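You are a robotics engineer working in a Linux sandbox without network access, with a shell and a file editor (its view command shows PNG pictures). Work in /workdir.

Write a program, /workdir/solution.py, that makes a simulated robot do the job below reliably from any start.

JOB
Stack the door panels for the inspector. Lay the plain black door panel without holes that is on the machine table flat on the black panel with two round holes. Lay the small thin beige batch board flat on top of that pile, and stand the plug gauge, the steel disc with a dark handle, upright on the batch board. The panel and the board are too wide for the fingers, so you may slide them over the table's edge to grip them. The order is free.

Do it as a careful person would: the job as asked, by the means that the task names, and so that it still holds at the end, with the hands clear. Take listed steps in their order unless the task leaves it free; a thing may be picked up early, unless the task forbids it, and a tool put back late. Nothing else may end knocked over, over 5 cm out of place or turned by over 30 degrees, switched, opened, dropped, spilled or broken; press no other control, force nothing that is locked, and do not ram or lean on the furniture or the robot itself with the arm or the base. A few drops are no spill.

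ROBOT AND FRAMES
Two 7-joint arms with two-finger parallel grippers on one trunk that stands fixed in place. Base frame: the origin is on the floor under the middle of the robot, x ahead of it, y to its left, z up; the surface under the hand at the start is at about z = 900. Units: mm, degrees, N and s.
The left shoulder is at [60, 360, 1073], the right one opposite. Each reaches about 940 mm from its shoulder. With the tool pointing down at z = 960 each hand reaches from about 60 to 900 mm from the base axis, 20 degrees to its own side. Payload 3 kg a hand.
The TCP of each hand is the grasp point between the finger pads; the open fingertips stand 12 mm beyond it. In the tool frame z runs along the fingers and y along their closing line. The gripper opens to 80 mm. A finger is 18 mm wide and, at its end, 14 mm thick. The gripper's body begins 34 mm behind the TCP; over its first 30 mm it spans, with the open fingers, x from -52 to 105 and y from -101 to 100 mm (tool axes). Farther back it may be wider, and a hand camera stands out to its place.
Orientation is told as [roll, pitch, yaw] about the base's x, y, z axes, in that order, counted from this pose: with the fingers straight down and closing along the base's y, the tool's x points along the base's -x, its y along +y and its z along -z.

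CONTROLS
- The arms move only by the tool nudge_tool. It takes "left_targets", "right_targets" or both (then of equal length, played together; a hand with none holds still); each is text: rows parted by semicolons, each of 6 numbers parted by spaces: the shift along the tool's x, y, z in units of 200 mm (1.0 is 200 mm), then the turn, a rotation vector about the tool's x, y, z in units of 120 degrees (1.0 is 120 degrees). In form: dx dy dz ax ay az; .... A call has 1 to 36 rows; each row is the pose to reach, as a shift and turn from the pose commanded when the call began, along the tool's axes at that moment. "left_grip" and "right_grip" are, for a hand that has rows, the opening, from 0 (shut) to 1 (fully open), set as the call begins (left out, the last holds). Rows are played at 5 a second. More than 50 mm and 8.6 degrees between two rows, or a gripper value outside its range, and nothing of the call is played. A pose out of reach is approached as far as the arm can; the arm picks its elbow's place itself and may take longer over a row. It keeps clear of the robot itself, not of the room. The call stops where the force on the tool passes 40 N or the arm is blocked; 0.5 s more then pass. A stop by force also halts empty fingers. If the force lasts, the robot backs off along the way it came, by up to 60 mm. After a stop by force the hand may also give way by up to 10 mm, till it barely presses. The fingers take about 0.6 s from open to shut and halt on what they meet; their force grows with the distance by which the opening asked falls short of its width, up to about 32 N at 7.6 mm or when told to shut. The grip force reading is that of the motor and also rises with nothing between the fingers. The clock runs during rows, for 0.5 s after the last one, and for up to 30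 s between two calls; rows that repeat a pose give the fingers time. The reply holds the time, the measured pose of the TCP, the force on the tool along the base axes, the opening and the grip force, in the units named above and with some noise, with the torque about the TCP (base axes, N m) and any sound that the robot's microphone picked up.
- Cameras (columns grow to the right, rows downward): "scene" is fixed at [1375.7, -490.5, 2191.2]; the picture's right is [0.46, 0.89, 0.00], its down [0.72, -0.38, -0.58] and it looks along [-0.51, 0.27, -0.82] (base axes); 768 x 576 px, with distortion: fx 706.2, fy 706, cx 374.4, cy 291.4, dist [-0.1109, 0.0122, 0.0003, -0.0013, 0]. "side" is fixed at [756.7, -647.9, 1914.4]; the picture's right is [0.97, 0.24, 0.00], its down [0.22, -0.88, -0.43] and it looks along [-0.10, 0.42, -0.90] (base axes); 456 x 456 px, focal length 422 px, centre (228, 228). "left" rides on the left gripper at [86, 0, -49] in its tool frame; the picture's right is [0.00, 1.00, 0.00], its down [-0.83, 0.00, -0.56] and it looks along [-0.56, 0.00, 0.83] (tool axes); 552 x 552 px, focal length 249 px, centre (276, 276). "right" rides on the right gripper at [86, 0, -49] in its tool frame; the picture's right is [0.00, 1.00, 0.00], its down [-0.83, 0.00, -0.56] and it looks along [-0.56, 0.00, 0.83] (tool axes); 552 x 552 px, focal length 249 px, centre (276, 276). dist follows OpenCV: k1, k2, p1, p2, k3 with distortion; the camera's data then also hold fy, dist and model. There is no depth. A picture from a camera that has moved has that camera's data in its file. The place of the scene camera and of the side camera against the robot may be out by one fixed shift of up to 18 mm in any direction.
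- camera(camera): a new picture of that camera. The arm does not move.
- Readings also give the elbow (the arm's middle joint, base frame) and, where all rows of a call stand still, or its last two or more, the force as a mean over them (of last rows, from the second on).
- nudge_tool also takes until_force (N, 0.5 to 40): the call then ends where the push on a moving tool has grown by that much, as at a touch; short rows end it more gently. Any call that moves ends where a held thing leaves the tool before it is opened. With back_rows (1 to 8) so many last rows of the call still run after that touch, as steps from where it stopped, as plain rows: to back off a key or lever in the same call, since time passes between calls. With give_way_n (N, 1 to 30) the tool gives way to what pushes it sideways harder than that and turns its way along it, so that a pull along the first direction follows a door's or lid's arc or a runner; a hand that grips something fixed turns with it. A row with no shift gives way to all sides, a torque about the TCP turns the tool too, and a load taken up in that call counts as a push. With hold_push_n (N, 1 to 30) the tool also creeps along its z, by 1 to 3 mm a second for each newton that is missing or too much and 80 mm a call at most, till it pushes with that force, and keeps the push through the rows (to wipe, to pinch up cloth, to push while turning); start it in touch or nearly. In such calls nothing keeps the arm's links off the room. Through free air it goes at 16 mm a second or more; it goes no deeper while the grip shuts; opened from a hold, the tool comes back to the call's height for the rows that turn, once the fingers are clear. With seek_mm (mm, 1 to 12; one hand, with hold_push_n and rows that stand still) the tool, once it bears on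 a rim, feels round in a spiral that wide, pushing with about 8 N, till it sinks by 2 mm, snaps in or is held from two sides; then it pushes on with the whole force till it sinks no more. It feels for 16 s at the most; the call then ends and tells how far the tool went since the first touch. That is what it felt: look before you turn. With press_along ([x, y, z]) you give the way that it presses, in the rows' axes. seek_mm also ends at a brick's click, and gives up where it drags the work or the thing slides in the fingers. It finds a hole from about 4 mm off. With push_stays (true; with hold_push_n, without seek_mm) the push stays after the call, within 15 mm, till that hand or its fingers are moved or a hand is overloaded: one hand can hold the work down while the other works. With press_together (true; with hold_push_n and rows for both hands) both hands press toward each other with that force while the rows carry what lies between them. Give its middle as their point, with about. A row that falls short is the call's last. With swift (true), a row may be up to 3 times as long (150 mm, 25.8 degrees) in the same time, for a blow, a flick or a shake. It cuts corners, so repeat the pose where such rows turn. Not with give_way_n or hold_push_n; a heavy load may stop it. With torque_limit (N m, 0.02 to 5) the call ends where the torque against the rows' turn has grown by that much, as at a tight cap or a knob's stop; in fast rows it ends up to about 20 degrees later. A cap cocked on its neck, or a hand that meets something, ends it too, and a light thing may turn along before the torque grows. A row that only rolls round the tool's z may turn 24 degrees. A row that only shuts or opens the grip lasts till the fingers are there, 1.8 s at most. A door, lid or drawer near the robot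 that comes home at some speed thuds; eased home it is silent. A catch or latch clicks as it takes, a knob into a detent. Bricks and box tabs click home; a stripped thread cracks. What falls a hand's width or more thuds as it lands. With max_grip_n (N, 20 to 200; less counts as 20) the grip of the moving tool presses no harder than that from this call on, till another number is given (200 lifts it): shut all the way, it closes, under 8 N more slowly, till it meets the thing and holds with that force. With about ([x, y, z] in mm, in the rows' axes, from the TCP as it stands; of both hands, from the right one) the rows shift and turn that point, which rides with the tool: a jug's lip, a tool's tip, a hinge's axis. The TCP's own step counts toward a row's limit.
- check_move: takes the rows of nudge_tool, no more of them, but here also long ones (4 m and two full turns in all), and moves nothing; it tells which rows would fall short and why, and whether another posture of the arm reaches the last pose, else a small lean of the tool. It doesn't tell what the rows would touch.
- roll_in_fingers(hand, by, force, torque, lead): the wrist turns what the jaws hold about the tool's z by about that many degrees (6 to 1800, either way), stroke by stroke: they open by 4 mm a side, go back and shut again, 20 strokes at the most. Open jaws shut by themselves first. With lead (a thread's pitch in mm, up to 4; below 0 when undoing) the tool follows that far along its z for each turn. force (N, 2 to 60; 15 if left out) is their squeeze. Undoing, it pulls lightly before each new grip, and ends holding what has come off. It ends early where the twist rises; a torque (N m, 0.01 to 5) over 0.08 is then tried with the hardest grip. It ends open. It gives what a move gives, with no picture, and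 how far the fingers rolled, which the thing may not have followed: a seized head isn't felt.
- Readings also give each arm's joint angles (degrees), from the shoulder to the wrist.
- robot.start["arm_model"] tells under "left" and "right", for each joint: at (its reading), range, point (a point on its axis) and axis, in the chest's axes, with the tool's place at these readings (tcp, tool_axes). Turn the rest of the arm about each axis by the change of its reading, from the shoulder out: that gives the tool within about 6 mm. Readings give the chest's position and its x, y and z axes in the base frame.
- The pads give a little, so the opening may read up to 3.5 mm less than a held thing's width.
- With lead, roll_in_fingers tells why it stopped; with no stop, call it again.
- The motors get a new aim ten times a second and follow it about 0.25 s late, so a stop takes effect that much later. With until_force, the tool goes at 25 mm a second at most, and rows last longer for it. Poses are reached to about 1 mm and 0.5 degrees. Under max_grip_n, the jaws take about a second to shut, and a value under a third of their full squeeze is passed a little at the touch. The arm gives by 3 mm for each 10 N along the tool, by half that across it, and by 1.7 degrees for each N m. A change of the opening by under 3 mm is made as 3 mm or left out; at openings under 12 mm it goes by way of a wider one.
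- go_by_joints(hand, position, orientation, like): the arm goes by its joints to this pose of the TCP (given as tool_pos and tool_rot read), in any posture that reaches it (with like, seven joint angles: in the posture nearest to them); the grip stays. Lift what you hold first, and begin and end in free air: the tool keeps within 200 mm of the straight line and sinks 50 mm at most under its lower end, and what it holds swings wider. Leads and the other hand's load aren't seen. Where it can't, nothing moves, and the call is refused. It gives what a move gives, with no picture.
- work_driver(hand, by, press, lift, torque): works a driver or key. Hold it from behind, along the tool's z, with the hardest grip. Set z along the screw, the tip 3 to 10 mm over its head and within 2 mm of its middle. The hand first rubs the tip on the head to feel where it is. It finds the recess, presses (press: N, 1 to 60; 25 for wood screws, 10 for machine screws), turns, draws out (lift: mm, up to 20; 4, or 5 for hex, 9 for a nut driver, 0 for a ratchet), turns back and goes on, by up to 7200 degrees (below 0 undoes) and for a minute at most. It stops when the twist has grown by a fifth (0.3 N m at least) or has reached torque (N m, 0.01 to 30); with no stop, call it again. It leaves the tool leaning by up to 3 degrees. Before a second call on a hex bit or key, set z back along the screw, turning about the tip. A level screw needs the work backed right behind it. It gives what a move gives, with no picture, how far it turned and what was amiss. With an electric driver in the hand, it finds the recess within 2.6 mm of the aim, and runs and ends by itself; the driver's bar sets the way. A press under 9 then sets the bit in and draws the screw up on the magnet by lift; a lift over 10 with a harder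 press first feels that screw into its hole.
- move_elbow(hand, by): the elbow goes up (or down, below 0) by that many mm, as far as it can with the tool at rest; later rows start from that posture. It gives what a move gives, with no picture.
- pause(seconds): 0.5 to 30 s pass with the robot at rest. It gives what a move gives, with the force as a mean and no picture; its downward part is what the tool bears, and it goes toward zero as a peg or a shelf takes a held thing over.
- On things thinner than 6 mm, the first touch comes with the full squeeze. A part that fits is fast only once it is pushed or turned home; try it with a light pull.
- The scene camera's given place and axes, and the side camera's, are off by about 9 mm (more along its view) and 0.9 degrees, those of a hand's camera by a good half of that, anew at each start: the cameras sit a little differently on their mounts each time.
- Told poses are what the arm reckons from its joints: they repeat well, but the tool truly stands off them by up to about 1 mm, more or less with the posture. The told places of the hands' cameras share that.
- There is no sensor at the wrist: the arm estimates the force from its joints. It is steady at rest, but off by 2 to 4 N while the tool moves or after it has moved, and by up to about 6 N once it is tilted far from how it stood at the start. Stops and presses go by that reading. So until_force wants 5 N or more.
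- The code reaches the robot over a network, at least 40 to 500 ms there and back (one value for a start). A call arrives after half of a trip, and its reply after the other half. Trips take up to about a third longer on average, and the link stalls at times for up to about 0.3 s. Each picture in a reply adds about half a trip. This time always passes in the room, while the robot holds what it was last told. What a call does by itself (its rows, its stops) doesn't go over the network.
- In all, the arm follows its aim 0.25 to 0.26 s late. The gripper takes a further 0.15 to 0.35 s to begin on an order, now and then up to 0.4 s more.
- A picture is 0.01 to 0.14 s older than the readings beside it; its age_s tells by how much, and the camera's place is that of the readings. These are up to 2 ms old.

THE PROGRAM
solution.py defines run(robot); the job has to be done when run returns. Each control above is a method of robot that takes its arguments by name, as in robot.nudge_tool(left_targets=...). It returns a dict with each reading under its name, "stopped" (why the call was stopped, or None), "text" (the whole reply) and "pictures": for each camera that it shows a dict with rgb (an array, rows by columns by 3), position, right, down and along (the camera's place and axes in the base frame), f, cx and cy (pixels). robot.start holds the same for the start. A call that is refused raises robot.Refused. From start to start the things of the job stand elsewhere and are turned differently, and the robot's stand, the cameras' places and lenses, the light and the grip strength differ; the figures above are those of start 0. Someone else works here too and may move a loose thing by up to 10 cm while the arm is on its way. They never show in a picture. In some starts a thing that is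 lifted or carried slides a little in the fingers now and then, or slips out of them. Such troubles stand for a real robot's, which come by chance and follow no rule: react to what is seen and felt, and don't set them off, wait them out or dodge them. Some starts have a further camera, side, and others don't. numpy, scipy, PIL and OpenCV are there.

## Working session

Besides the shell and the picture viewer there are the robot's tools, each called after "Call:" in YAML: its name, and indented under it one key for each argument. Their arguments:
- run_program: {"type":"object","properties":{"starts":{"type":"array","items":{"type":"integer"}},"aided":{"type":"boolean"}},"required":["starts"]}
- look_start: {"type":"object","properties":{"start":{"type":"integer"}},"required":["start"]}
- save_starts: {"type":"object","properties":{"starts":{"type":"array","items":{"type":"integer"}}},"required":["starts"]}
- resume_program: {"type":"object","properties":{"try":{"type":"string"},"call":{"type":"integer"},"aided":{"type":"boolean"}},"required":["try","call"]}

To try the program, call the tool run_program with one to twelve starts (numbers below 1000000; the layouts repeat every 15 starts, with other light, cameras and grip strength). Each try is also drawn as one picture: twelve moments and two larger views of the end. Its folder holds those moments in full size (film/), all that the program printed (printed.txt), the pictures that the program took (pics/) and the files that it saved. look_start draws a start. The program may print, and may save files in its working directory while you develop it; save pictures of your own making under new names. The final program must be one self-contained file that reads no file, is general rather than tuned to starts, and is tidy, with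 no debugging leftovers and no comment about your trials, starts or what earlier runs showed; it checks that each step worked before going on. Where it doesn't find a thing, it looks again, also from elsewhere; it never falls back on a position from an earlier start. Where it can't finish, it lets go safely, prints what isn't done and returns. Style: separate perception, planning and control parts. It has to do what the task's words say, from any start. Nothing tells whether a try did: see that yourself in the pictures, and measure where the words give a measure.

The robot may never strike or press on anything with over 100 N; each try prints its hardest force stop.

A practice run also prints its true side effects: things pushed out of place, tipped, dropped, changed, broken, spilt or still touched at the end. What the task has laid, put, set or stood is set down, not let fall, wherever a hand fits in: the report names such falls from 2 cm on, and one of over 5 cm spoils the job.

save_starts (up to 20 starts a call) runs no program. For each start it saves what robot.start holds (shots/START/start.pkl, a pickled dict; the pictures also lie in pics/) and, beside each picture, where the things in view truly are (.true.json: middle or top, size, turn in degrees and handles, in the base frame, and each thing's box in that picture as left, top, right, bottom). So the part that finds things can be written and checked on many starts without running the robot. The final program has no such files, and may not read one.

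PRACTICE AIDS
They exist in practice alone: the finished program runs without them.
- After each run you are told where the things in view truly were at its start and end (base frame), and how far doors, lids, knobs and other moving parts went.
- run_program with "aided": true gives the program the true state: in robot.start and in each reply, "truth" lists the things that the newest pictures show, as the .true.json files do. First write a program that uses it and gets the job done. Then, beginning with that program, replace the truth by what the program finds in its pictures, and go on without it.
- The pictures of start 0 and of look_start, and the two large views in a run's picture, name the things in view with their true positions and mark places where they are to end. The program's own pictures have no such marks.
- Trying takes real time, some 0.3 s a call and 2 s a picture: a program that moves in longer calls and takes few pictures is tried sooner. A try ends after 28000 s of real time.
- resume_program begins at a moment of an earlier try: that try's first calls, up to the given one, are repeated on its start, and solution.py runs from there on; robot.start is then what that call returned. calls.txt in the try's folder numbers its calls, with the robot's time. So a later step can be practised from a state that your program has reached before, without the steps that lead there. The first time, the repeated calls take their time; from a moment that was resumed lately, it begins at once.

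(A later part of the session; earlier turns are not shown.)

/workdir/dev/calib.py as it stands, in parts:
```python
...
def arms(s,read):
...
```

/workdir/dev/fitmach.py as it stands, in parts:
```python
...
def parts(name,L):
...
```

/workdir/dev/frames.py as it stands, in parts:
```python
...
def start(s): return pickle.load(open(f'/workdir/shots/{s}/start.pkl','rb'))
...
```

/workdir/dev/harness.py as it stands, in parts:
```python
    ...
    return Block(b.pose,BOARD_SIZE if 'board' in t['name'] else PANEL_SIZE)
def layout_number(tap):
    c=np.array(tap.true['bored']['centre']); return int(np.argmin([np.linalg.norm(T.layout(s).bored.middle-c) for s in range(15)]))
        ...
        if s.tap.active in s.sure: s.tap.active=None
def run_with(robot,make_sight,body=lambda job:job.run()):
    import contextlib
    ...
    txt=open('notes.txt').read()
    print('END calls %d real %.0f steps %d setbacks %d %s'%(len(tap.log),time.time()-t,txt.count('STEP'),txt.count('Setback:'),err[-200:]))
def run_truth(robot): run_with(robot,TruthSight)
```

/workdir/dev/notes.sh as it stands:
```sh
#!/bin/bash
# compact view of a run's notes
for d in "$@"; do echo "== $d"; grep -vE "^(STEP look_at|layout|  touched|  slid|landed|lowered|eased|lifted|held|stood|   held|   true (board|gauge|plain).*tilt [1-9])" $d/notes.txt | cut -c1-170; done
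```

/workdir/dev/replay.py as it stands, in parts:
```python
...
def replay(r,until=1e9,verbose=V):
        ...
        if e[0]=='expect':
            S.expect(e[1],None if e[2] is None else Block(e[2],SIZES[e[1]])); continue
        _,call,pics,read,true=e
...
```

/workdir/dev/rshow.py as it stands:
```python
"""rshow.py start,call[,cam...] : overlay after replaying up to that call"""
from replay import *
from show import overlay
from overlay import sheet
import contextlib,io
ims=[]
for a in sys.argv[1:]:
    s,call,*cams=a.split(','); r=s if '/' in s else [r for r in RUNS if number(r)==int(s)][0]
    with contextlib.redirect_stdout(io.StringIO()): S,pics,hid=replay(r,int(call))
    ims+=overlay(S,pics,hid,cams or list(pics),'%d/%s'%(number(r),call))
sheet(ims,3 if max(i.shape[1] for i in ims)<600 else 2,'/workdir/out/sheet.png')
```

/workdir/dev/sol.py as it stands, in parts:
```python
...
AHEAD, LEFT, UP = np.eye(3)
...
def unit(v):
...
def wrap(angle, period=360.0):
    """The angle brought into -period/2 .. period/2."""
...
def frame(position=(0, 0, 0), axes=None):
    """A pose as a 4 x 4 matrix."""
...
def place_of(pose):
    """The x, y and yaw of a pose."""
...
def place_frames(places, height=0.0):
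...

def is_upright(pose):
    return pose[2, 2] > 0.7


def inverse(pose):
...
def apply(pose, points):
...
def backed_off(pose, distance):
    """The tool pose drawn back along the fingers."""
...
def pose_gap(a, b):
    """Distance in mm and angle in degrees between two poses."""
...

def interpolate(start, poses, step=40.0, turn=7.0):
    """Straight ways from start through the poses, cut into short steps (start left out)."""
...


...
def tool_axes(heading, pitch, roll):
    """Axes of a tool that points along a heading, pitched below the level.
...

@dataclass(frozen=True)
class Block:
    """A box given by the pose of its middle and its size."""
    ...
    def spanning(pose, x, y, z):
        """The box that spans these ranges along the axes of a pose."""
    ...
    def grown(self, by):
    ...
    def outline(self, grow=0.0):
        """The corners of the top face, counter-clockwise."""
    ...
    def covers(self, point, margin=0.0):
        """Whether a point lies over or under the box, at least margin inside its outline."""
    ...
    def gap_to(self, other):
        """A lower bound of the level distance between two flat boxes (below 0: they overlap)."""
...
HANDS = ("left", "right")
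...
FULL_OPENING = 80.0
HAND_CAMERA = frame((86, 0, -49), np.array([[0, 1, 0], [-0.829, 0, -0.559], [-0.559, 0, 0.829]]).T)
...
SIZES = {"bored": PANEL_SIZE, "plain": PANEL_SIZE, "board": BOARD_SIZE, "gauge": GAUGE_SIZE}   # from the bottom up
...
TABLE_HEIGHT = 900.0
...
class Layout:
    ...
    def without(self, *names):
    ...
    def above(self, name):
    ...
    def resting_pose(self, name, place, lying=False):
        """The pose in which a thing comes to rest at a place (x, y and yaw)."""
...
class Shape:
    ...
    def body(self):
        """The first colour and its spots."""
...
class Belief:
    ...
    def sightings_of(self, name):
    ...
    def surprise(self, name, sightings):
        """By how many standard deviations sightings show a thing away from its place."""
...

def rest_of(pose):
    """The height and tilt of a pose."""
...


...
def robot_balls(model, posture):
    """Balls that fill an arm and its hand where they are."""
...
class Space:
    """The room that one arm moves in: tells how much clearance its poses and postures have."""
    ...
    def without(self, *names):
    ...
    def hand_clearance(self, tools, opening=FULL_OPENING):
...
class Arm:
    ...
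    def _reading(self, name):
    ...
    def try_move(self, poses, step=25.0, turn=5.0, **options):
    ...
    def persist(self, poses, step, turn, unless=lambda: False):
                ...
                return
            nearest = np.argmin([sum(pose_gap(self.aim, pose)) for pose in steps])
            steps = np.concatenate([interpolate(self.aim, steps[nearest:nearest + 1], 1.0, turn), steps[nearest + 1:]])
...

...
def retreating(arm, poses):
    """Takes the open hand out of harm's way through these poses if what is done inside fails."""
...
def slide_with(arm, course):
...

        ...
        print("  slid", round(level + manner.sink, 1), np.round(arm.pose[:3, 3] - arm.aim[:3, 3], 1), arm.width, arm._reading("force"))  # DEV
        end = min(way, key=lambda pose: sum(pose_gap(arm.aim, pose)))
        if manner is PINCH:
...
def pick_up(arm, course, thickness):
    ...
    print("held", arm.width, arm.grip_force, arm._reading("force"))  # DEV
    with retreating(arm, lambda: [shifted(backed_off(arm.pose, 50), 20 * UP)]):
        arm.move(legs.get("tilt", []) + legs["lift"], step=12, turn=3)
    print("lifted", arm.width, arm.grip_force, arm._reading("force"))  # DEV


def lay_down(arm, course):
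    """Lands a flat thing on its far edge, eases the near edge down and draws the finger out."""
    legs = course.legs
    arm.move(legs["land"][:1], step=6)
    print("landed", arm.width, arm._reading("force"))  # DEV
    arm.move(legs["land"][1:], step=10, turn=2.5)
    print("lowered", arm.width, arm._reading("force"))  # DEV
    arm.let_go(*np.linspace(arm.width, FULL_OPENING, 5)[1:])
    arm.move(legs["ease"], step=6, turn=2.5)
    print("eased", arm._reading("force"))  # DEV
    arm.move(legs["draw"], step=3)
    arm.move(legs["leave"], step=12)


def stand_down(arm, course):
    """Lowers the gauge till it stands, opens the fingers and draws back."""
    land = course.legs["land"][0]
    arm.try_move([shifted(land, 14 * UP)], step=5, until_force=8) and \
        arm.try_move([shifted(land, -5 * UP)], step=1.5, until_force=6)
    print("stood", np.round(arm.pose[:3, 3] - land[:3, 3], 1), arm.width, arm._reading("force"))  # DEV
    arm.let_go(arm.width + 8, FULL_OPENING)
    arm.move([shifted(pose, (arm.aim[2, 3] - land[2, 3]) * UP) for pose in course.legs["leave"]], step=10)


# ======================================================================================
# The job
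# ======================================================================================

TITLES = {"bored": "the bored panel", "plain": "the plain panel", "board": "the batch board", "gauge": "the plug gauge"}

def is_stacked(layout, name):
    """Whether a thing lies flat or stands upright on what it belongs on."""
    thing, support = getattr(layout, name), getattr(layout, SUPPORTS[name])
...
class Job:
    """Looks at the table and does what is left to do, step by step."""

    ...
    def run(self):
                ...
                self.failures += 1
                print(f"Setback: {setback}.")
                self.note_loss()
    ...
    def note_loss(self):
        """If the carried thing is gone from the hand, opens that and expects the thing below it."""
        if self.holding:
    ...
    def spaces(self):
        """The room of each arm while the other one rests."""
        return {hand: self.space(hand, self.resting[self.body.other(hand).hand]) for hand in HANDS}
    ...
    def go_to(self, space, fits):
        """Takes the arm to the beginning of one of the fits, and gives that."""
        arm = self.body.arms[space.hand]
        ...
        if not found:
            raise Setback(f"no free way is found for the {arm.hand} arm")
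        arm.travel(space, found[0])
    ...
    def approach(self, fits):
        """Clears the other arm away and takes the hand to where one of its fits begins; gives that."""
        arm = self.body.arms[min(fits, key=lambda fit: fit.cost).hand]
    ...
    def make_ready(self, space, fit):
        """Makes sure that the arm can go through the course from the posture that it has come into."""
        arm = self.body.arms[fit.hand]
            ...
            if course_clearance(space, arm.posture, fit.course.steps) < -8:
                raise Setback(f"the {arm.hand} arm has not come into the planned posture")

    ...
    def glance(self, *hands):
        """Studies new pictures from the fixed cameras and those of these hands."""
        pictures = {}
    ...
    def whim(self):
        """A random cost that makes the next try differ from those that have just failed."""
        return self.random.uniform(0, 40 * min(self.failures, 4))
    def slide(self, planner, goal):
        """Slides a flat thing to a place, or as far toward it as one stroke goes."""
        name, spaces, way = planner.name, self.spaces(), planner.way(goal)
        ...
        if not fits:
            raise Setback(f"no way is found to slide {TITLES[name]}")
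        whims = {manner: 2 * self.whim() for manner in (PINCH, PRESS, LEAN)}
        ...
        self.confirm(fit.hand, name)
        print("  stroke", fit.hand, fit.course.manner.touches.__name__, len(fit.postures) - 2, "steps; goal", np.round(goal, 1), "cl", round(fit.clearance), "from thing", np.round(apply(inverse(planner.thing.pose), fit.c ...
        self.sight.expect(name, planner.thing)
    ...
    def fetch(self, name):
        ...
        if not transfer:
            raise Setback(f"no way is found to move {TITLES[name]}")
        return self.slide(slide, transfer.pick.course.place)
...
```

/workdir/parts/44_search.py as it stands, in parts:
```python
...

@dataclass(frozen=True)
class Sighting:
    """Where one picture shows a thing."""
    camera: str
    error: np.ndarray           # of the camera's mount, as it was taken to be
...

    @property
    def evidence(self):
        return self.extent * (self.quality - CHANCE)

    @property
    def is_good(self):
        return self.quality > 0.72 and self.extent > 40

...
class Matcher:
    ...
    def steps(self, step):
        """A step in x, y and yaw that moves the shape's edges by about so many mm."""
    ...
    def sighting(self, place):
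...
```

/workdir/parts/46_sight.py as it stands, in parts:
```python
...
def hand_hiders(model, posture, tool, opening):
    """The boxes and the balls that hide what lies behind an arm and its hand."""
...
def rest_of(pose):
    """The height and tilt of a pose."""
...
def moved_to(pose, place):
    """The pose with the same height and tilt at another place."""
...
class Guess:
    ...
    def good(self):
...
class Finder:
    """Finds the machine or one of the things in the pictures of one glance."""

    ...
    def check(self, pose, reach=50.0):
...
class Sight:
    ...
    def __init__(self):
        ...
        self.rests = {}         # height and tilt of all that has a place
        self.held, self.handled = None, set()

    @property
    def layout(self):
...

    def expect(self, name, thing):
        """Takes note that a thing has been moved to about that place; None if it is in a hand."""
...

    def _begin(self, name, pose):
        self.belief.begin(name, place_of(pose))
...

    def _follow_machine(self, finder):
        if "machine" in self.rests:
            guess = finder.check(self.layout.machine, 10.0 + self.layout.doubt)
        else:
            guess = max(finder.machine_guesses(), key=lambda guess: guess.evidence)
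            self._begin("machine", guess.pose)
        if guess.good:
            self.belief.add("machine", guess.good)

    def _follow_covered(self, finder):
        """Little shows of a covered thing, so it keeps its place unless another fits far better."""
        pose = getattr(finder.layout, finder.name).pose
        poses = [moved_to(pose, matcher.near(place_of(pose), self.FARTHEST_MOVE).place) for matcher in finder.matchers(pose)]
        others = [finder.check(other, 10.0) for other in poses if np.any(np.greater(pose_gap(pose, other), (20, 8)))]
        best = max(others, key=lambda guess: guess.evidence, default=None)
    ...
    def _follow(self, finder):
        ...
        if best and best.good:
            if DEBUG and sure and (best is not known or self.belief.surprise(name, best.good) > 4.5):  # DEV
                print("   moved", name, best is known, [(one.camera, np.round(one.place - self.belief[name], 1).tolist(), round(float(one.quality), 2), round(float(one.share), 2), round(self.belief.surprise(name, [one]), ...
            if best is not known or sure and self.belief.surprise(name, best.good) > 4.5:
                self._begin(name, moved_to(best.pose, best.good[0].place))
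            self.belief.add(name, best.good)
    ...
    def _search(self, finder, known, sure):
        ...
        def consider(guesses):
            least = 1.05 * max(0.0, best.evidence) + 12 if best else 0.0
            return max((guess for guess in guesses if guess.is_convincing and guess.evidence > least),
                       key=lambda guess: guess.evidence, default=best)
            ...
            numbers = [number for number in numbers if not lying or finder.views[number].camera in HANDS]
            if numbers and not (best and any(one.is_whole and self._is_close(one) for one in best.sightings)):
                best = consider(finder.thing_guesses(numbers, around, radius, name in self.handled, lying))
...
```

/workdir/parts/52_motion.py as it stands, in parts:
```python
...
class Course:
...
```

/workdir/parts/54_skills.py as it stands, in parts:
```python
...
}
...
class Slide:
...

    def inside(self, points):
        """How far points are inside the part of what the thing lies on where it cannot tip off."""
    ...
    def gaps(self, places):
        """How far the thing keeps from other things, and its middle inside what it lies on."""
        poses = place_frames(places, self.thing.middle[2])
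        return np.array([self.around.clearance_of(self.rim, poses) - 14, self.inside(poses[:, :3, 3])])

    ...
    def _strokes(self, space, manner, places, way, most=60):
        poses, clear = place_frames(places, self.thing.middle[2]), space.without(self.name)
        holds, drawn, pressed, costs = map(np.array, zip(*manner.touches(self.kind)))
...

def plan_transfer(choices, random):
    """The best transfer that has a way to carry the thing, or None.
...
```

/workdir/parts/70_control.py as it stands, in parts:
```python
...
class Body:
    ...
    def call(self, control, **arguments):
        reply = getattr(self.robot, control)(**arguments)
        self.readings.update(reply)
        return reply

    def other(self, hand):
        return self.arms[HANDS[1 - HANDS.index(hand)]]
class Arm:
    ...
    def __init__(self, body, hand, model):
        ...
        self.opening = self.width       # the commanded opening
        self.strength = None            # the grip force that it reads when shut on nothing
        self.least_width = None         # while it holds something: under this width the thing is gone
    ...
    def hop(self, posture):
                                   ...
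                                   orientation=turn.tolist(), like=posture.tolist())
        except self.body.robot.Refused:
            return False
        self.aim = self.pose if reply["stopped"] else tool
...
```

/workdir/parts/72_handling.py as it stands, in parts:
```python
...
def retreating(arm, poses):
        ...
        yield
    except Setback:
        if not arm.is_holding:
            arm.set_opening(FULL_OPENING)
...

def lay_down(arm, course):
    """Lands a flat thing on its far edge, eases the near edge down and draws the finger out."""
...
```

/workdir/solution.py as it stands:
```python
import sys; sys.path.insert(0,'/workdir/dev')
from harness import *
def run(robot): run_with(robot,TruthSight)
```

```bash
cd /workdir && cp parts/80_job.py out/80_job_aided.py && cat > parts/80_job.py <<'EOF'
# ======================================================================================
# The job
# ======================================================================================

TITLES = {"bored": "the bored panel", "plain": "the plain panel", "board": "the batch board", "gauge": "the plug gauge"}
MOST_MISFIT = {"plain": (14.0, 5.0), "board": (45.0, 90.0)}     # mm and degrees off the middle of the support


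def is_level(thing):
    return thing.pose[2, 2] > 0.999


def is_stacked(layout, name):
    """Whether a thing lies flat or stands upright on what it belongs on."""
    thing, support = getattr(layout, name), getattr(layout, SUPPORTS[name])
    return (thing is not None and support is not None and is_level(thing)
            and abs(thing.middle[2] - thing.size[2] / 2 - support.top) < PANEL_RECESS + 1
            and support.covers(thing.middle, GAUGE_SIZE[0] / 2 if name == "gauge" else 0))


def is_askew(layout, name):
    """Whether a stacked flat thing is too far off the middle of its support, and still free to be slid."""
    thing, support = getattr(layout, name), getattr(layout, SUPPORTS[name])
    misfit = np.linalg.norm((thing.middle - support.middle)[:2]), abs(wrap(thing.yaw - support.yaw, 180))
    return (np.any(np.greater(misfit, MOST_MISFIT[name]))
            and not any(upper.top > thing.top and upper.gap_to(thing) < 0 for upper in layout.above(name)))


class Job:
    """Looks at the table and does what is left to do, step by step."""

    MOST_STEPS = 70
    MOST_SQUARINGS = 4

    def __init__(self, body, sight):
        self.body, self.sight = body, sight
        self.random = np.random.default_rng(0)
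        self.resting = {}               # hand: the posture in which it has been put out of the way
        self.searches = {name: Search() for name in SIZES}
        self.squarings = 0
        self.failures = 0               # of late
        self.cargo = None               # while a thing is carried: its planner and its transfer

    @property
    def layout(self):
        return self.sight.layout

    def run(self):
        self.study(self.body.robot.start["pictures"])
        for step in itertools.islice(iter(self.next_step, None), self.MOST_STEPS):
            self.attempt(step)
        for _ in range(3):
            if self.cargo:
                self.attempt(self.put_back)
            if not self.cargo and not self.is_retired():
                self.attempt(self.retire)
        self.report()

    def next_step(self):
        """What is to be done next; None if all is done, or nothing more can be."""
        layout = self.layout
        if self.cargo:
            return self.deliver if self.sight.is_seen(SUPPORTS[self.cargo[0].name]) and self.failures < 3 else self.put_back
        if any(arm.strength is None for arm in self.body.arms.values()):
            return self.prepare
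        for name in SIZES:
            if not self.is_known(name):
                return None if self.searches[name].is_exhausted else partial(self.look_for, name)
        for name in FLAT_KINDS:
            if not is_stacked(layout, name):
                return partial(self.fetch if is_level(getattr(layout, name)) else self.pull_down, name)
            if is_askew(layout, name) and self.squarings < self.MOST_SQUARINGS:
                return partial(self.square, name)
        if not is_stacked(layout, "gauge"):
            return partial(self.fetch, "gauge")
        return None if self.is_retired() else self.retire

    def attempt(self, step):
        print("STEP", getattr(step, "func", step).__name__, getattr(step, "args", ""), self.body.readings["time_s"])  # DEV
        try:
            step()
            self.failures *= 0.7
        except Setback as setback:
            self.failures += 1
            print(f"Setback: {setback}.")
            self.note_loss()
            self.glance()

    def note_loss(self):
        """If the carried thing is gone from the hand, opens that and expects the thing below it."""
        if self.cargo and not self.carrier.is_holding:
            name, middle = self.cargo[0].name, self.load().middle
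            self.cargo, carrier = None, self.carrier
            if self.sight.held:
                self.expect(name, self.layout.resting_pose(name, middle * (1, 1, 0)))
            carrier.let_go(FULL_OPENING)

    def report(self):
        undone = [f"{TITLES[name]} is not seen on {TITLES[support]}" for name, support in SUPPORTS.items()
                  if not (is_stacked(self.layout, name) and self.is_known(name))]
        if not self.is_retired():
            undone.append("the hands are not clear")
        print(f"Not done: {'; '.join(undone)}." if undone else "Done: the pile is stacked and the hands are clear.")

    # Getting about ---------------------------------------------------------------------

    def space(self, hand, other_posture=None):
        other = self.body.other(hand)
        return Space(hand, self.body.arms[hand].model, self.layout,
                     robot_balls(other.model, other.posture if other_posture is None else other_posture))

    def spaces(self):
        """The room of each arm while the other one rests."""
        return {hand: self.space(hand, self.resting[self.body.other(hand).hand]) for hand in HANDS}

    def is_resting(self, hand):
        return hand in self.resting and np.abs(self.body.arms[hand].posture - self.resting[hand]).max() <= 3

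    def is_retired(self):
        return all(self.is_resting(hand) for hand in HANDS)

    def rest(self, hand):
        if not self.is_resting(hand):
            space = self.space(hand)
            self.go_to(space, rest_fits(space))
            self.resting[hand] = self.body.arms[hand].posture

    def retire(self):
        """Folds both arms away and looks at the free table."""
        for hand in self.random.permutation(HANDS).tolist() if self.failures else HANDS:
            self.rest(hand)
        self.glance()

    def prepare(self):
        self.retire()
        for arm in self.body.arms.values():
            arm.try_grip()
        print("strength", [arm.strength for arm in self.body.arms.values()])  # DEV

    def go_to(self, space, fits):
        """Takes the arm to the beginning of one of the fits, and gives that."""
        arm = self.body.arms[space.hand]
        found = plan_approach(space, arm.posture, fits, self.random)
        if not found:
            raise Setback(f"no free way is found for the {arm.hand} arm")
        arm.travel(space, found[0])
        return found[1]

    def approach(self, fits):
        """Clears the other arm away and takes the hand to where one of its fits begins; gives that."""
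        arm = self.body.arms[min(fits, key=lambda fit: fit.cost).hand]
        self.rest(self.body.other(arm.hand).hand)
        fit = self.go_to(self.space(arm.hand), [fit for fit in fits if fit.hand == arm.hand])
        if arm.opening != fit.course.opening:
            arm.set_opening(fit.course.opening)
        return fit

    def make_ready(self, space, fit):
        """Makes sure that the arm can go through the course from the posture that it has come into."""
        arm = self.body.arms[fit.hand]
        if course_clearance(space, arm.posture, fit.course.steps) < min(fit.clearance, 12) - 5:
            arm.hop(fit.postures[0])
            if course_clearance(space, arm.posture, fit.course.steps) < -8:
                raise Setback(f"the {arm.hand} arm has not come into the planned posture")

    # Looking ---------------------------------------------------------------------------

    def study(self, pictures):
        fingers, balls = zip(*(hand_hiders(arm.model, arm.posture, arm.pose, arm.width) for arm in self.body.arms.values()))
        load = [self.load().grown(4)] if self.cargo else []
        self.sight.study(pictures, [*itertools.chain(*fingers), *load], np.concatenate(balls))

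    def glance(self, *hands):
        """Studies new pictures from the fixed cameras and those of these hands."""
        pictures = {}
        for camera in self.body.robot.start["pictures"]:
            if camera in hands or camera not in HANDS:
                pictures |= self.body.call("camera", camera=camera)["pictures"]
        self.study(pictures)

    def expect(self, name, pose):
        self.sight.expect(name, pose)
        self.searches[name] = Search()

    def is_known(self, name):
        """Whether a thing has been seen well, or as well as further looks are likely to show it."""
        return self.sight.is_sure(name) or (self.sight.is_seen(name)
                                            and len(self.searches[name].eyes_on(getattr(self.layout, name))) >= 3)

    def look_for(self, name):
        search = self.searches[name]
        target = search.next_target(self.layout, name)
        fits = [fit for space in self.spaces().values() for fit in look_fits(space, target, search.eyes_on(target))]
        if not fits:
            search.note(target, target.middle)
            raise Setback(f"no place is found from which to look for {TITLES[name]}")
        best = min(fits, key=lambda fit: fit.cost + joint_distance(self.body.arms[fit.hand].posture, fit.postures[0]) / 60)
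        search.note(target, apply(best.course.steps[0], HAND_CAMERA[:3, 3]))
        self.approach([fit for fit in fits if fit.hand == best.hand])
        self.glance(best.hand)
        if self.sight.is_sure(name):
            self.searches[name] = Search()

    def confirm(self, fit, name, planned):
        """Looks whether a thing is still about where it was planned for; gives the course shifted to match."""
        self.glance(fit.hand)
        thing, axis = getattr(self.layout, name), 2 if name == "gauge" else 0
        if not self.sight.is_seen(name) or np.linalg.norm(thing.middle - planned.middle) > 8 or (
                abs(thing.pose[:3, axis] @ planned.pose[:3, axis]) < math.cos(math.radians(4))):
            raise Setback(f"{TITLES[name]} is not where it was taken to be")
        return fit.course.shifted((thing.middle - planned.middle) * (1, 1, 0))

    # Sliding ---------------------------------------------------------------------------

    def whim(self):
        """A random cost that makes the next try differ from those that have just failed."""
        return self.random.uniform(0, 40 * min(self.failures, 4))

    def slide(self, planner, goal):
        """Slides a flat thing to a place, or as far toward it as one stroke goes."""
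        name, spaces, way = planner.name, self.spaces(), planner.way(goal)
        ways = ([] if way is None else [way]) + planner.sidesteps(goal)
        strokes = ([fit for space in spaces.values() for fit in planner.strokes(space, way)] for way in ways)
        fits = next(filter(None, strokes), None)
        if not fits:
            raise Setback(f"no way is found to slide {TITLES[name]}")
        whims = {manner: 2 * self.whim() for manner in (PINCH, PRESS, LEAN)}
        fit = self.approach([replace(fit, course=replace(fit.course, cost=fit.course.cost + self.whim()
                                                         + whims[fit.course.manner])) for fit in fits])
        self.make_ready(self.space(fit.hand).without(name), fit)
        course = self.confirm(fit, name, planner.thing)
        print("  stroke", fit.hand, fit.course.manner.touches.__name__, len(fit.postures) - 2, "steps; goal", np.round(goal, 1), "cl", round(fit.clearance), "from thing", np.round(apply(inverse(planner.thing.pose), fit.course.legs["touch"][0][:3, 3])))  # DEV
        before = getattr(self.layout, name).pose
        self.expect(name, before)
        self.expect(name, slide_with(self.body.arms[fit.hand], course) @ before)

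    def square(self, name):
        """Slides a stacked thing to the middle of its support."""
        self.squarings += 1
        goal = place_of(getattr(self.layout, SUPPORTS[name]).pose)
        self.slide(Slide(self.layout, name, SUPPORTS[name]), goal)

    def pull_down(self, name):
        """Slides a flat thing off the edge that it leans on."""
        pose = getattr(self.layout, name).pose
        self.slide(Slide(self.layout, name), place_of(pose) + 80 * unit(pose[:3, 2] * (1, 1, 0)))

    # Carrying --------------------------------------------------------------------------

    @property
    def carrier(self):
        return self.body.arms[self.cargo[1].pick.hand]

    def loaded_space(self):
        planner, transfer = self.cargo
        return planner.in_spaces(self.spaces()).loaded(transfer.pick.hand, transfer.grip)

    def load(self):
        """A box round the carried thing."""
        middles, radii = np.split(self.loaded_space().load.balls, [3], axis=1)
        return Block.spanning(self.carrier.pose, *zip((middles - radii).min(0), (middles + radii).max(0)))

    def transfer_planner(self, name):
        if name == "gauge":
            return GaugeTransfer(self.spaces(), self.random)
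        strength = min(arm.strength for arm in self.body.arms.values())
        sag = float(np.clip(3.2 * (22.5 - strength), 3, 26)) if name == "plain" else 4.0
        return FlatTransfer(self.spaces(), name, sag, self.random)

    def fetch(self, name):
        """Carries a thing to its support if a hand can take it where it lies, else slides it toward the table's edge."""
        planner = self.transfer_planner(name)
        transfer = planner.plan()
        if transfer:
            return self.carry(planner, transfer)
        if name in FLAT_KINDS:
            slide = Slide(self.layout, name)
            transfer = planner.plan([(place, cost + self.whim()) for place, cost in planner.edge_places(slide)])
            if transfer:
                return self.slide(slide, transfer.pick.course.place)
        raise Setback(f"no way is found to move {TITLES[name]}")

    def carry(self, planner, transfer):
        name, pick, arm = planner.name, transfer.pick, self.body.arms[transfer.pick.hand]
        print("  transfer", arm.hand, {k: v for k, v in vars(transfer.grip).items() if k != "kind"}, round(transfer.pick.clearance), round(transfer.put.clearance), transfer.put.course.cost)  # DEV
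        self.approach([pick])
        self.make_ready(self.space(arm.hand).without(name), pick)
        course = self.confirm(pick, name, planner.thing)
        self.expect(name, getattr(self.layout, name).pose)
        self.cargo = planner, transfer
        pick_up(arm, course, transfer.grip.thickness)
        self.expect(name, None)
        arm.travel(self.loaded_space(), transfer.way)
        self.put(planner, transfer.put)

    def deliver(self):
        """Plans anew how to take the carried thing to its support."""
        earlier, transfer = self.cargo
        planner = earlier.in_spaces(self.spaces())
        self.put(planner, self.go_to(self.loaded_space(), planner.puts(transfer.pick.hand, transfer.grip)))

    def put(self, planner, fit):
        self.make_ready(self.space(fit.hand), fit)
        course = self.confirm(fit, SUPPORTS[planner.name], planner.support)
        (stand_down if planner.name == "gauge" else lay_down)(self.carrier, course)
        self.cargo = None
        self.expect(planner.name, course.outcome)

    def put_back(self):
        """Sets the carried thing down where it was taken up."""
        planner, transfer = self.cargo
        self.go_to(self.loaded_space(), [replace(transfer.pick, postures=transfer.pick.postures[::-1])])
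        undo_pick(self.carrier, transfer.pick.course)
        self.cargo = None
        self.expect(planner.name, planner.thing.pose)


def run(robot):
    Job(Body(robot), Sight()).run()
EOF
cat > parts/56_looks.py <<'EOF'
# ======================================================================================
# Planning: where to look from
# ======================================================================================

SIGHT_LINE = np.array([-0.293, 0.0, 0.956])     # in the tool frame: the middle of what the fingers leave free
PATCHES = [((depth, depth + 320), (along, along + 380), (0, 20))        # of the table, in the machine frame
           for depth in (0, 280) for along in range(-1300, 300, 380)]


class Search:
    """The looks that have been spent on a thing since it was last known, and where to look next."""

    def __init__(self):
        self.looks = []         # the middle of what was looked at, and from where
        self.patches = list(PATCHES)

    @property
    def is_exhausted(self):
        return not self.patches

    def note(self, target, eye):
        self.looks.append((target.middle, eye))

    def eyes_on(self, target):
        return [eye for middle, eye in self.looks if np.linalg.norm(middle - target.middle) < 60]

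    def next_target(self, layout, name):
        """The thing where it is thought to be; after three looks there, the patches of the table from near to far."""
        thing = getattr(layout, name)
        if thing is not None and len(self.eyes_on(thing)) < 3:
            return thing
        near = np.array([450, 0, TABLE_HEIGHT]) if thing is None else thing.middle
        self.patches.sort(key=lambda patch: np.linalg.norm(Block.spanning(layout.machine, *patch).middle - near))
        return Block.spanning(layout.machine, *self.patches.pop(0))


def look_fits(space, target, shun):
    """Fits that show a box to the hand's camera, from places well away from the shunned ones."""
    points = np.concatenate([target.outline(), [target.outline().mean(0)]])
    middle, distance, courses = points.mean(0), 190 + max(target.size) / 2.5, []
    for heading, (pitch, roll), farther in itertools.product(
            range(0, 360, 30), ((90, 0), (75, 0), (60, 0), (73, 180), (55, 180), (40, 180), (25, 180)), (0, -70, 70)):
        axes = tool_axes(heading, pitch, roll)
        sight = axes @ SIGHT_LINE
        eye = middle - (distance + farther) * sight
        cost = math.degrees(math.acos(-sight[2])) / 1.5 + abs(farther) / 7
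        cost += sum(max(0.0, 0.8 * distance - np.linalg.norm(eye - place)) for place in shun)
        rays = points + np.linspace(0.1, 1, 24)[:, None, None] * (eye - points)
        cost += 150 * (space.room.distance(rays) < 0).any(0).mean()
        courses.append(Course({"look": [frame(eye - axes @ HAND_CAMERA[:3, 3], axes)]}, cost))
    gaps = space.hand_clearance(np.array([course.steps[0] for course in courses]))
    return fit_courses(space, [course for course, gap in zip(courses, gaps) if gap >= AMPLE + 10], most=4)
EOF
python3 - <<'EOF'
p='/workdir/parts/46_sight.py'; s=open(p).read()
a=s.index('    def expect(self'); b=s.index('    def _begin(self')
s=s[:a]+'''    def is_seen(self, name):
        """Whether a thing has been seen at all since it was last moved."""
        return name in self.rests and bool(self.belief.sightings_of(name))

    def expect(self, name, pose):
        """Takes note that a thing has been moved to about that pose; None if it is in a hand."""
        self.held = name if pose is None else None
        self.handled.add(name)
        self.rests.pop(name, None)
        if pose is not None:
            self._begin(name, pose)

'''+s[b:]
a=s.index('    def _follow_machine(self'); b=s.index('    def _follow_covered(self')
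s=s[:a]+'''    def _follow_machine(self, finder):
        """Searches for the machine until two glances have shown it in the same place."""
        guess = finder.check(self.layout.machine, 10.0 + self.layout.doubt) if "machine" in self.rests else None
        if not self.has_machine:
            best = max(finder.machine_guesses(), key=lambda other: other.evidence)
            self.has_machine = bool(guess and guess.good) and best.evidence < 1.2 * guess.evidence + 50
            if not self.has_machine:
                print("   machine", np.round(place_of(best.pose)), round(best.evidence), guess and round(guess.evidence))  # DEV
                guess = best
                self._begin("machine", best.pose)
        if guess.good:
            self.belief.add("machine", guess.good)

'''+s[b:]
s=s.replace('''        self.held, self.handled = None, set()
''','''        self.held, self.handled = None, set()
        self.has_machine = False
''')
s=s.replace('''    @property
    def is_convincing(self):
        return any(sighting.is_whole for sighting in self.sightings)
''','''    @property
    def whole(self):
        return [sighting for sighting in self.good if sighting.is_whole]
''')
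s=s.replace("guess.is_convincing and","guess.whole and")
s=s.replace("any(one.is_whole and self._is_close(one) for one in best.sightings)","any(map(self._is_close, best.whole))")
s=s.replace("self.belief.surprise(name, best.good) > 4.5","self.belief.surprise(name, best.whole or best.good) > 4.5")
s=s.replace("self._begin(name, moved_to(best.pose, best.good[0].place))","self._begin(name, moved_to(best.pose, (best.whole or best.good)[0].place))")
open(p,'w').write(s)

p='/workdir/parts/44_search.py'; s=open(p).read()
s=s.replace("return self.quality > 0.72 and self.extent > 40","return self.quality > 0.72 and self.extent > 40 and self.share > 0.1")
open(p,'w').write(s)

p='/workdir/parts/52_motion.py'; s=open(p).read()
s=s.replace('''

@dataclass
class Fit:''','''
    def shifted(self, by):
        return replace(self, legs={name: [shifted(pose, by) for pose in leg] for name, leg in self.legs.items()})


@dataclass
class Fit:''')
open(p,'w').write(s)

p='/workdir/parts/72_handling.py'; s=open(p).read()
s=s.replace('''def lay_down(arm, course):''','''def undo_pick(arm, course):
    """Goes back through the course that has picked a thing up, and lets go of it where it lay."""
    legs = course.legs
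    arm.move((legs["reach"] + legs.get("tilt", []) + legs["lift"])[::-1], step=6, turn=2.5)
    arm.let_go(arm.width + 8, FULL_OPENING)
    arm.move(legs["ready"], step=8)


def lay_down(arm, course):''')
open(p,'w').write(s)

p='/workdir/parts/70_control.py'; s=open(p).read()
s=s.replace('''        reply = getattr(self.robot, control)(**arguments)
''','''        try:
            reply = getattr(self.robot, control)(**arguments)
        except self.robot.Refused as refusal:
            raise Setback(f"the robot has refused a call ({refusal})") from refusal
''')
s=s.replace("        except self.body.robot.Refused:\n","        except Setback:\n")
open(p,'w').write(s)

p='/workdir/parts/54_skills.py'; s=open(p).read()
s=s.replace('''        poses = place_frames(places, self.thing.middle[2])
        return np.array([self.around''','''        poses = self.poses(places)
        return np.array([self.around''')
s=s.replace("poses, clear = place_frames(places, self.thing.middle[2]), space.without(self.name)","poses, clear = self.poses(places), space.without(self.name)")
s=s.replace('''    def inside(self, points):''','''    def poses(self, places):
        return place_frames(places) @ rest_of(self.thing.pose)

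    def inside(self, points):''')
open(p,'w').write(s)
p='/workdir/dev/replay.py'; s=open(p).read()
s=s.replace("S.expect(e[1],None if e[2] is None else Block(e[2],SIZES[e[1]]))","S.expect(e[1],e[2])")
open(p,'w').write(s)
EOF
grep -n "gap_to" parts/*.py
```

```text
parts/10_geometry.py:175:    def gap_to(self, other):
parts/80_job.py:26:            and not any(upper.top > thing.top and upper.gap_to(thing) < 0 for upper in layout.above(name)))
```

```bash
cd /workdir && python3 - <<'EOF'
p='/workdir/parts/56_looks.py'; s=open(p).read()
a=s.index('class Search:'); b=s.index('def look_fits')
s=s[:a]+'''class Search:
    """The looks that have been spent on a thing since it was last known, and where to look next."""

    def __init__(self):
        self.targets, self.eyes = [], []
        self.patches = list(PATCHES)

    @property
    def is_exhausted(self):
        return not self.patches

    def has_dwelt_on(self, thing):
        return sum(np.linalg.norm(target.middle - thing.middle) < 60 for target in self.targets) >= 3

    def next_target(self, layout, name):
        """The thing where it is thought to be; when that has not helped, the patches of the table from near to far."""
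        thing = getattr(layout, name)
        if thing is not None and not self.has_dwelt_on(thing):
            self.targets.append(thing)
            return thing
        near = np.array([450, 0, TABLE_HEIGHT]) if thing is None else thing.middle
        self.patches.sort(key=lambda patch: np.linalg.norm(Block.spanning(layout.machine, *patch).middle - near))
        return Block.spanning(layout.machine, *self.patches.pop(0))


'''+s[b:]
open(p,'w').write(s)

p='/workdir/parts/80_job.py'; s=open(p).read()
a=s.index('    def is_known(self'); b=s.index('    def confirm(self')
s=s[:a]+'''    def is_known(self, name):
        """Whether a thing has been seen well, or as well as further looks are likely to show it."""
        return self.sight.is_sure(name) or (
            self.sight.is_seen(name) and self.searches[name].has_dwelt_on(getattr(self.layout, name)))

    def look_for(self, name):
        search = self.searches[name]
        target = search.next_target(self.layout, name)
        fits = [fit for space in self.spaces().values() for fit in look_fits(space, target, search.eyes)]
        if not fits:
            raise Setback(f"no place is found from which to look for {TITLES[name]}")
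        hand = min(fits, key=lambda fit: fit.cost + self.whim()
                   + joint_distance(self.body.arms[fit.hand].posture, fit.postures[0]) / 60).hand
        self.approach([fit for fit in fits if fit.hand == hand])
        self.glance(hand)
        search.eyes.append(apply(self.body.arms[hand].pose, HAND_CAMERA[:3, 3]))
        if self.sight.is_sure(name):
            self.searches[name] = Search()

'''+s[b:]
open(p,'w').write(s)

p='/workdir/parts/72_handling.py'; s=open(p).read()
a=s.index('    with retreating(arm, lambda: [shifted(backed_off(arm.pose, 50)'); b=s.index('def stand_down')
s=s[:a]+'''    with retreating(arm, lambda: [shifted(backed_off(arm.pose, 50), 20 * UP)]):
        lifted = arm.try_move(legs.get("tilt", []) + legs["lift"], step=12, turn=3)
    print("lifted", arm.width, arm.grip_force, arm._reading("force"))  # DEV
    if not lifted:
        undo_pick(arm, course)
        raise Setback("the thing has not come up freely")


def undo_pick(arm, course):
    """Goes back through the course that has picked a thing up, and lets go of it where it lay."""
    legs = course.legs
    steps = interpolate(legs["reach"][0], legs["reach"] + legs.get("tilt", []) + legs["lift"], 6, 2.5)
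    arm.try_move(steps[nearest_pose(steps, arm.aim)::-1], step=7, turn=3)
    arm.let_go(arm.width + 8, FULL_OPENING)
    arm.move(legs["ready"], step=8)


def lay_down(arm, course):
    """Lands a flat thing on its far edge, eases the near edge down and draws the finger out."""
    legs = course.legs
    arm.move(legs["land"][:1], step=6)
    print("landed", arm.width, arm._reading("force"))  # DEV
    arm.move(legs["land"][1:], step=10, turn=2.5)
    print("lowered", arm.width, arm._reading("force"))  # DEV
    arm.let_go(*np.linspace(arm.width, FULL_OPENING, 5)[1:])
    outward = (legs["draw"][0] - legs["ease"][-1])[:3, 3]
    with retreating(arm, lambda: [shifted(arm.pose, 2 * outward + 4 * UP), shifted(arm.pose, 2 * outward + 45 * UP)]):
        arm.move(legs["ease"], step=6, turn=2.5)
        print("eased", arm._reading("force"))  # DEV
        arm.move(legs["draw"], step=3)
    arm.move(legs["leave"], step=12)


'''+s[b:]
s=s.replace("end = min(way, key=lambda pose: sum(pose_gap(arm.aim, pose)))","end = way[nearest_pose(way, arm.aim)]")
s=s.replace('''    arm.try_move([shifted(land, 14 * UP)], step=5, until_force=8) and \\
        arm.try_move([shifted(land, -5 * UP)], step=1.5, until_force=6)
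''','''    if arm.try_move([shifted(land, 14 * UP)], step=5, until_force=8):
        arm.try_move([shifted(land, -5 * UP)], step=1.5, until_force=6)
''')
open(p,'w').write(s)
p='/workdir/parts/70_control.py'; s=open(p).read()
s=s.replace("nearest = np.argmin([sum(pose_gap(self.aim, pose)) for pose in steps])","nearest = nearest_pose(steps, self.aim)")
open(p,'w').write(s)
p='/workdir/parts/10_geometry.py'; s=open(p).read()
s=s.replace('''def interpolate(start''','''def nearest_pose(poses, pose):
    """The number of the one among the poses that is most like this one."""
    return int(np.argmin([sum(pose_gap(pose, other)) for other in poses]))


def interpolate(start''')
# move rest_of / moved_to here
q='/workdir/parts/46_sight.py'; t=open(q).read()
a=t.index('def rest_of(pose):'); b=t.index('@dataclass(frozen=True)\nclass Guess')
s=s.replace('def is_upright(pose):',t[a:b]+'def is_upright(pose):')
open(q,'w').write(t[:a]+t[b:]); open(p,'w').write(s)

p='/workdir/dev/harness.py'; s=open(p).read()
a=s.index('def layout_number'); b=s.index('def run_with')
s=s[:a]+'''class LoggedSight(Sight):
    """The program's own perception; only prints how it compares with the truth, if that is there."""
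    def __init__(s,tap): super().__init__(); s.tap=tap; s.last={}
    def expect(s,name,pose):
        s.tap.log.append(('expect',name,pose)); s.tap.active=name; super().expect(name,pose)
    def study(s,pictures,blocks,balls):
        t0=time.time(); super().study(pictures,blocks,balls); L=s.layout; out=[]
        for n in SIZES:
            b=getattr(L,n); t=s.tap.true.get(n)
            if n==s.held:
                if t: out.append('held %s %s tilt %s'%(n,t['centre'],t['tilt']))
                continue
            if b is None: out.append(n+' ?'); continue
            flag='*' if s.is_sure(n) else '+' if s.is_seen(n) else '-'; key=(flag,s.belief.parts[n][0]); e=''
            if t: d=b.middle-t['centre']; y=0 if n=='gauge' else wrap(b.yaw-t['yaw'],180); big=np.abs(d).max()>5 or abs(y)>2; e=' err %.0f,%.0f,%.0f %.1f%s'%(*d,y,' !' if big and flag=='*' else '')
            if s.last.get(n)!=key or t and big and flag=='*': out.append('%s%s %s%s%s'%(n,flag,np.round([*b.middle,b.yaw]).astype(int).tolist(),'' if b.pose[2,2]>.9995 else ' tilt %.0f'%np.degrees(np.arccos(b.pose[2,2])),e))
            s.last[n]=key
        if out: print('   [%d] see %s:'%(s.tap.n,''.join(c[0].upper() for c in pictures if c in HANDS)),' | '.join(out))
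        if s.tap.active and s.is_sure(s.tap.active): s.tap.active=None
'''+s[b:]
s=s.replace("def run_truth(robot): run_with(robot,TruthSight)\n","")
s=s.replace("    print('END calls %d real %.0f steps %d setbacks %d %s'%(len(tap.log),time.time()-t,txt.count('STEP'),txt.count('Setback:'),err[-200:]))","    print('END calls %d real %.0f steps %d setbacks %d %s'%(len(tap.log),time.time()-t,txt.count('STEP'),txt.count('Setback:'),err[-200:] or txt.splitlines()[-1]))")
open(p,'w').write(s)
open('/workdir/dev/logged.py','w').write("import sys; sys.path.insert(0,'/workdir/dev')\nfrom harness import *\ndef run(robot): run_with(robot,LoggedSight)\n")
EOF
python3 build.py lib && cp dev/logged.py solution.py && python3 -m pyflakes dev/sol.py 2>&1 | head
```

```text
python3.13: No module named pyflakes
```

Call:
run_program:
  starts: [0,13]
  aided: true

```text
start 0: the program ran to its end; ended at 398 s after 230 calls; force stops 0; side effects: none; picture: runs/026_start0/film.png
truly, at the start (base frame, mm): door panel middle [654.0, 456.0, 909.0], turned -112.0 degrees; bored door panel middle [662.0, -10.0, 909.0], turned 102.0 degrees; batch board middle [756.0, -522.0, 903.0], turned -113.0 degrees; plug gauge middle [852.0, -103.0, 938.0], turned -107.0 degrees; second cup bit middle [696.0, 359.0, 1102.0], turned to 0.0 degrees (shut 0.0, open 360.0); second boring head middle [694.0, 359.0, 1290.0], slid to -0.0 (shut 0.0, open 192.0); second depth wheel middle [650.0, 359.0, 1398.0], turned to 180.0 degrees (shut 0.0, open 180.0)
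truly, at the end (base frame, mm): door panel middle [662.0, -9.0, 927.0], turned -78.0 degrees; bored door panel middle [662.0, -10.0, 909.0], turned 102.0 degrees; batch board middle [663.0, -9.0, 936.0], turned -88.0 degrees; plug gauge middle [663.0, -10.0, 977.0], turned -165.0 degrees
truly, parts that move: second cup bit turns from 0 (shut) to 360 (open) degrees: 0 at the start, 0 to 0 on the way, 0 at the end; second boring head slides from 0 (shut) to 192 (open) mm: -0 at the start, -0 to -0 on the way, -0 at the end; second depth wheel turns from 0 (shut) to 180 (open) degrees: 180 at the start, 180 to 180 on the way, 180 at the end; counter reset button slides from 0 (shut) to 5 (open) mm: -0 at the start, -0 to -0 on the way, -0 at the end; motor stop button slides from 0 (shut) to 5 (open) mm: -0 at the start, -0 to -0 on the way, -0 at the end; motor start button slides from 0 (shut) to 5 (open) mm: -0 at the start, -0 to -0 on the way, -0 at the end; first head switch turns from 0 (shut) to 90 (open) degrees: 90 at the start, 90 to 90 on the way, 90 at the end; bore button slides from 0 (shut) to 5 (open) mm: -0 at the start, -0 to -0 on the way, -0 at the end
END calls 248 real 397 steps 17 setbacks 0 Done: the pile is stacked and the hands are clear.

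start 13: the program ran to its end; ended at 294 s after 158 calls; force stops 0; side effects: none; picture: runs/026_start13/film.png
truly, at the start (base frame, mm): door panel middle [623.0, 341.0, 909.0], turned 129.0 degrees; bored door panel middle [647.0, -95.0, 909.0], turned 83.0 degrees; batch board middle [610.0, -415.0, 903.0], turned -125.0 degrees; plug gauge middle [905.0, -206.0, 938.0], turned 82.0 degrees; second boring head middle [644.0, 359.0, 1290.0], slid to -0.0 (shut 0.0, open 192.0); second cup bit middle [646.0, 359.0, 1102.0], turned to 0.0 degrees (shut 0.0, open 360.0); second depth wheel middle [600.0, 359.0, 1398.0], turned to 180.0 degrees (shut 0.0, open 180.0)
truly, at the end (base frame, mm): door panel middle [623.0, 341.0, 909.0], turned 129.0 degrees; bored door panel middle [647.0, -95.0, 909.0], turned 83.0 degrees; batch board middle [610.0, -415.0, 903.0], turned -125.0 degrees; plug gauge middle [905.0, -206.0, 938.0], turned 82.0 degrees
truly, parts that move: second boring head slides from 0 (shut) to 192 (open) mm: -0 at the start, -0 to -0 on the way, -0 at the end; second cup bit turns from 0 (shut) to 360 (open) degrees: 0 at the start, 0 to 0 on the way, 0 at the end; second depth wheel turns from 0 (shut) to 180 (open) degrees: 180 at the start, 180 to 180 on the way, 180 at the end; first boring head slides from 0 (shut) to 192 (open) mm: -0 at the start, -0 to -0 on the way, -0 at the end; first cup bit turns from 0 (shut) to 360 (open) degrees: 0 at the start, 0 to 0 on the way, 0 at the end; hinge arm turns from 0 (shut) to 100 (open) degrees: -0 at the start, -0 to -0 on the way, -0 at the end
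END calls 159 real 491 steps 70 setbacks 69 Not done: the plain panel is not seen on the bored panel; the batch board is not seen on the plain panel; the plug gauge is not seen on the batch board.
```

```bash
cd /workdir && dev/notes.sh runs/026_start0 | head -50; head -20 runs/026_start13/notes.txt | cut -c1-250
```

```text
== runs/026_start0
   machine [550. 375.   0.] 2906 None
   [0] see RL: bored* [665, -8, 909, 102] err 3,2,0 0.4 | plain* [656, 461, 909, 68] err 2,5,0 0.2 ! | board* [760, -523, 903, 68] err 4,-1,0 0.6 | gauge+ [856, -101, 938
STEP prepare  0.0
   [15] see : plain* [656, 461, 909, 68] err 2,5,0 0.3 !
strength [22.1, 25.1]
STEP look_for ('gauge',) 46.3
   [29] see R: gauge* [852, -103, 938, 0] err -0,0,0 0.0
STEP fetch ('plain',) 59.5
  stroke left pinches 3 steps; goal [592.3 459.1  75.2] cl 30 from thing [ 0. 88. 19.]
STEP look_for ('plain',) 103.1
   [58] see L: plain* [597, 457, 909, 75] err 1,-1,0 -0.0
STEP fetch ('plain',) 113.4
  transfer left {'roll': -90, 'tilt': 50} 26 24 22.0
   [79] see L: held plain [691.0, -8.0, 1055.0] tilt 50
STEP look_for ('plain',) 173.5
   [92] see L: plain* [654, -10, 927, 92] err -1,0,0 -0.1
STEP square ('plain',) 177.0
  stroke left pinches 3 steps; goal [ 661.3   -9.9 -257.9] cl 41 from thing [50. 88. 19.]
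STEP look_for ('plain',) 199.5
   [110] see L: plain* [663, -11, 927, 102] err 1,-2,0 -0.2
STEP fetch ('board',) 201.8
  stroke right presses 11 steps; goal [ 578.5 -568.7   15.1] cl 35 from thing [ 0.  0. 15.]
STEP look_for ('board',) 252.5
   [139] see R: board* [595, -569, 903, 24] err -2,0,0 -0.5
STEP fetch ('board',) 255.8
  stroke right presses 2 steps; goal [ 577.7 -569.    15.1] cl 44 from thing [  0. -20.  15.]
STEP look_for ('board',) 276.9
   [155] see R: board* [580, -570, 903, 16] err -1,0,0 -0.2
STEP fetch ('board',) 280.4
  transfer right {'roll': 90, 'tilt': 50} 24 42 4.4
   [177] see R: held board [662.0, 5.0, 1034.0] tilt 50
STEP look_for ('board',) 333.4
   [194] see R: board* [663, -9, 937, 92] err -0,-0,1 0.1
STEP fetch ('gauge',) 341.0
  transfer right {'pitch': 68, 'roll': 180, 'short': 0.0, 'below_top': 22.0} 46 42 0.0
   [215] see R: held gauge [663.0, -10.0, 1012.0] tilt 0
STEP look_for ('gauge',) 381.5
   [224] see R: gauge* [662, -11, 978, -80] err -1,-1,1 0.0
STEP retire  384.2
Done: the pile is stacked and the hands are clear.
   machine [492. 379.  -2.] 2152 None
   [0] see RL: bored* [650, -97, 909, 83] err 3,-2,0 -0.0 | plain* [623, 340, 909, 129] err -0,-1,0 0.1 | board* [613, -418, 903, 55] err 3,-3,0 -0.4 | gauge+ [909, -207, 938, 0] err 4,-1,0 0.0
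STEP prepare  0.0
   machine [500. 350.   0.] 1817 1810
strength [15.8, 15.5]
STEP look_for ('gauge',) 42.9
Setback: no place is found from which to look for the plug gauge.
   machine [492. 379.  -2.] 1910 1893
STEP look_for ('gauge',) 42.9
Setback: no place is found from which to look for the plug gauge.
   machine [500. 350.   0.] 2055 69
STEP look_for ('gauge',) 42.9
Setback: no place is found from which to look for the plug gauge.
   machine [500. 350.   0.] 2102 2102
STEP fetch ('plain',) 42.9
Setback: no way is found to move the plain panel.
   machine [500. 350.   0.] 2123 2103
STEP fetch ('plain',) 42.9
Setback: no way is found to move the plain panel.
   machine [500. 350.   0.] 2100 2081
```

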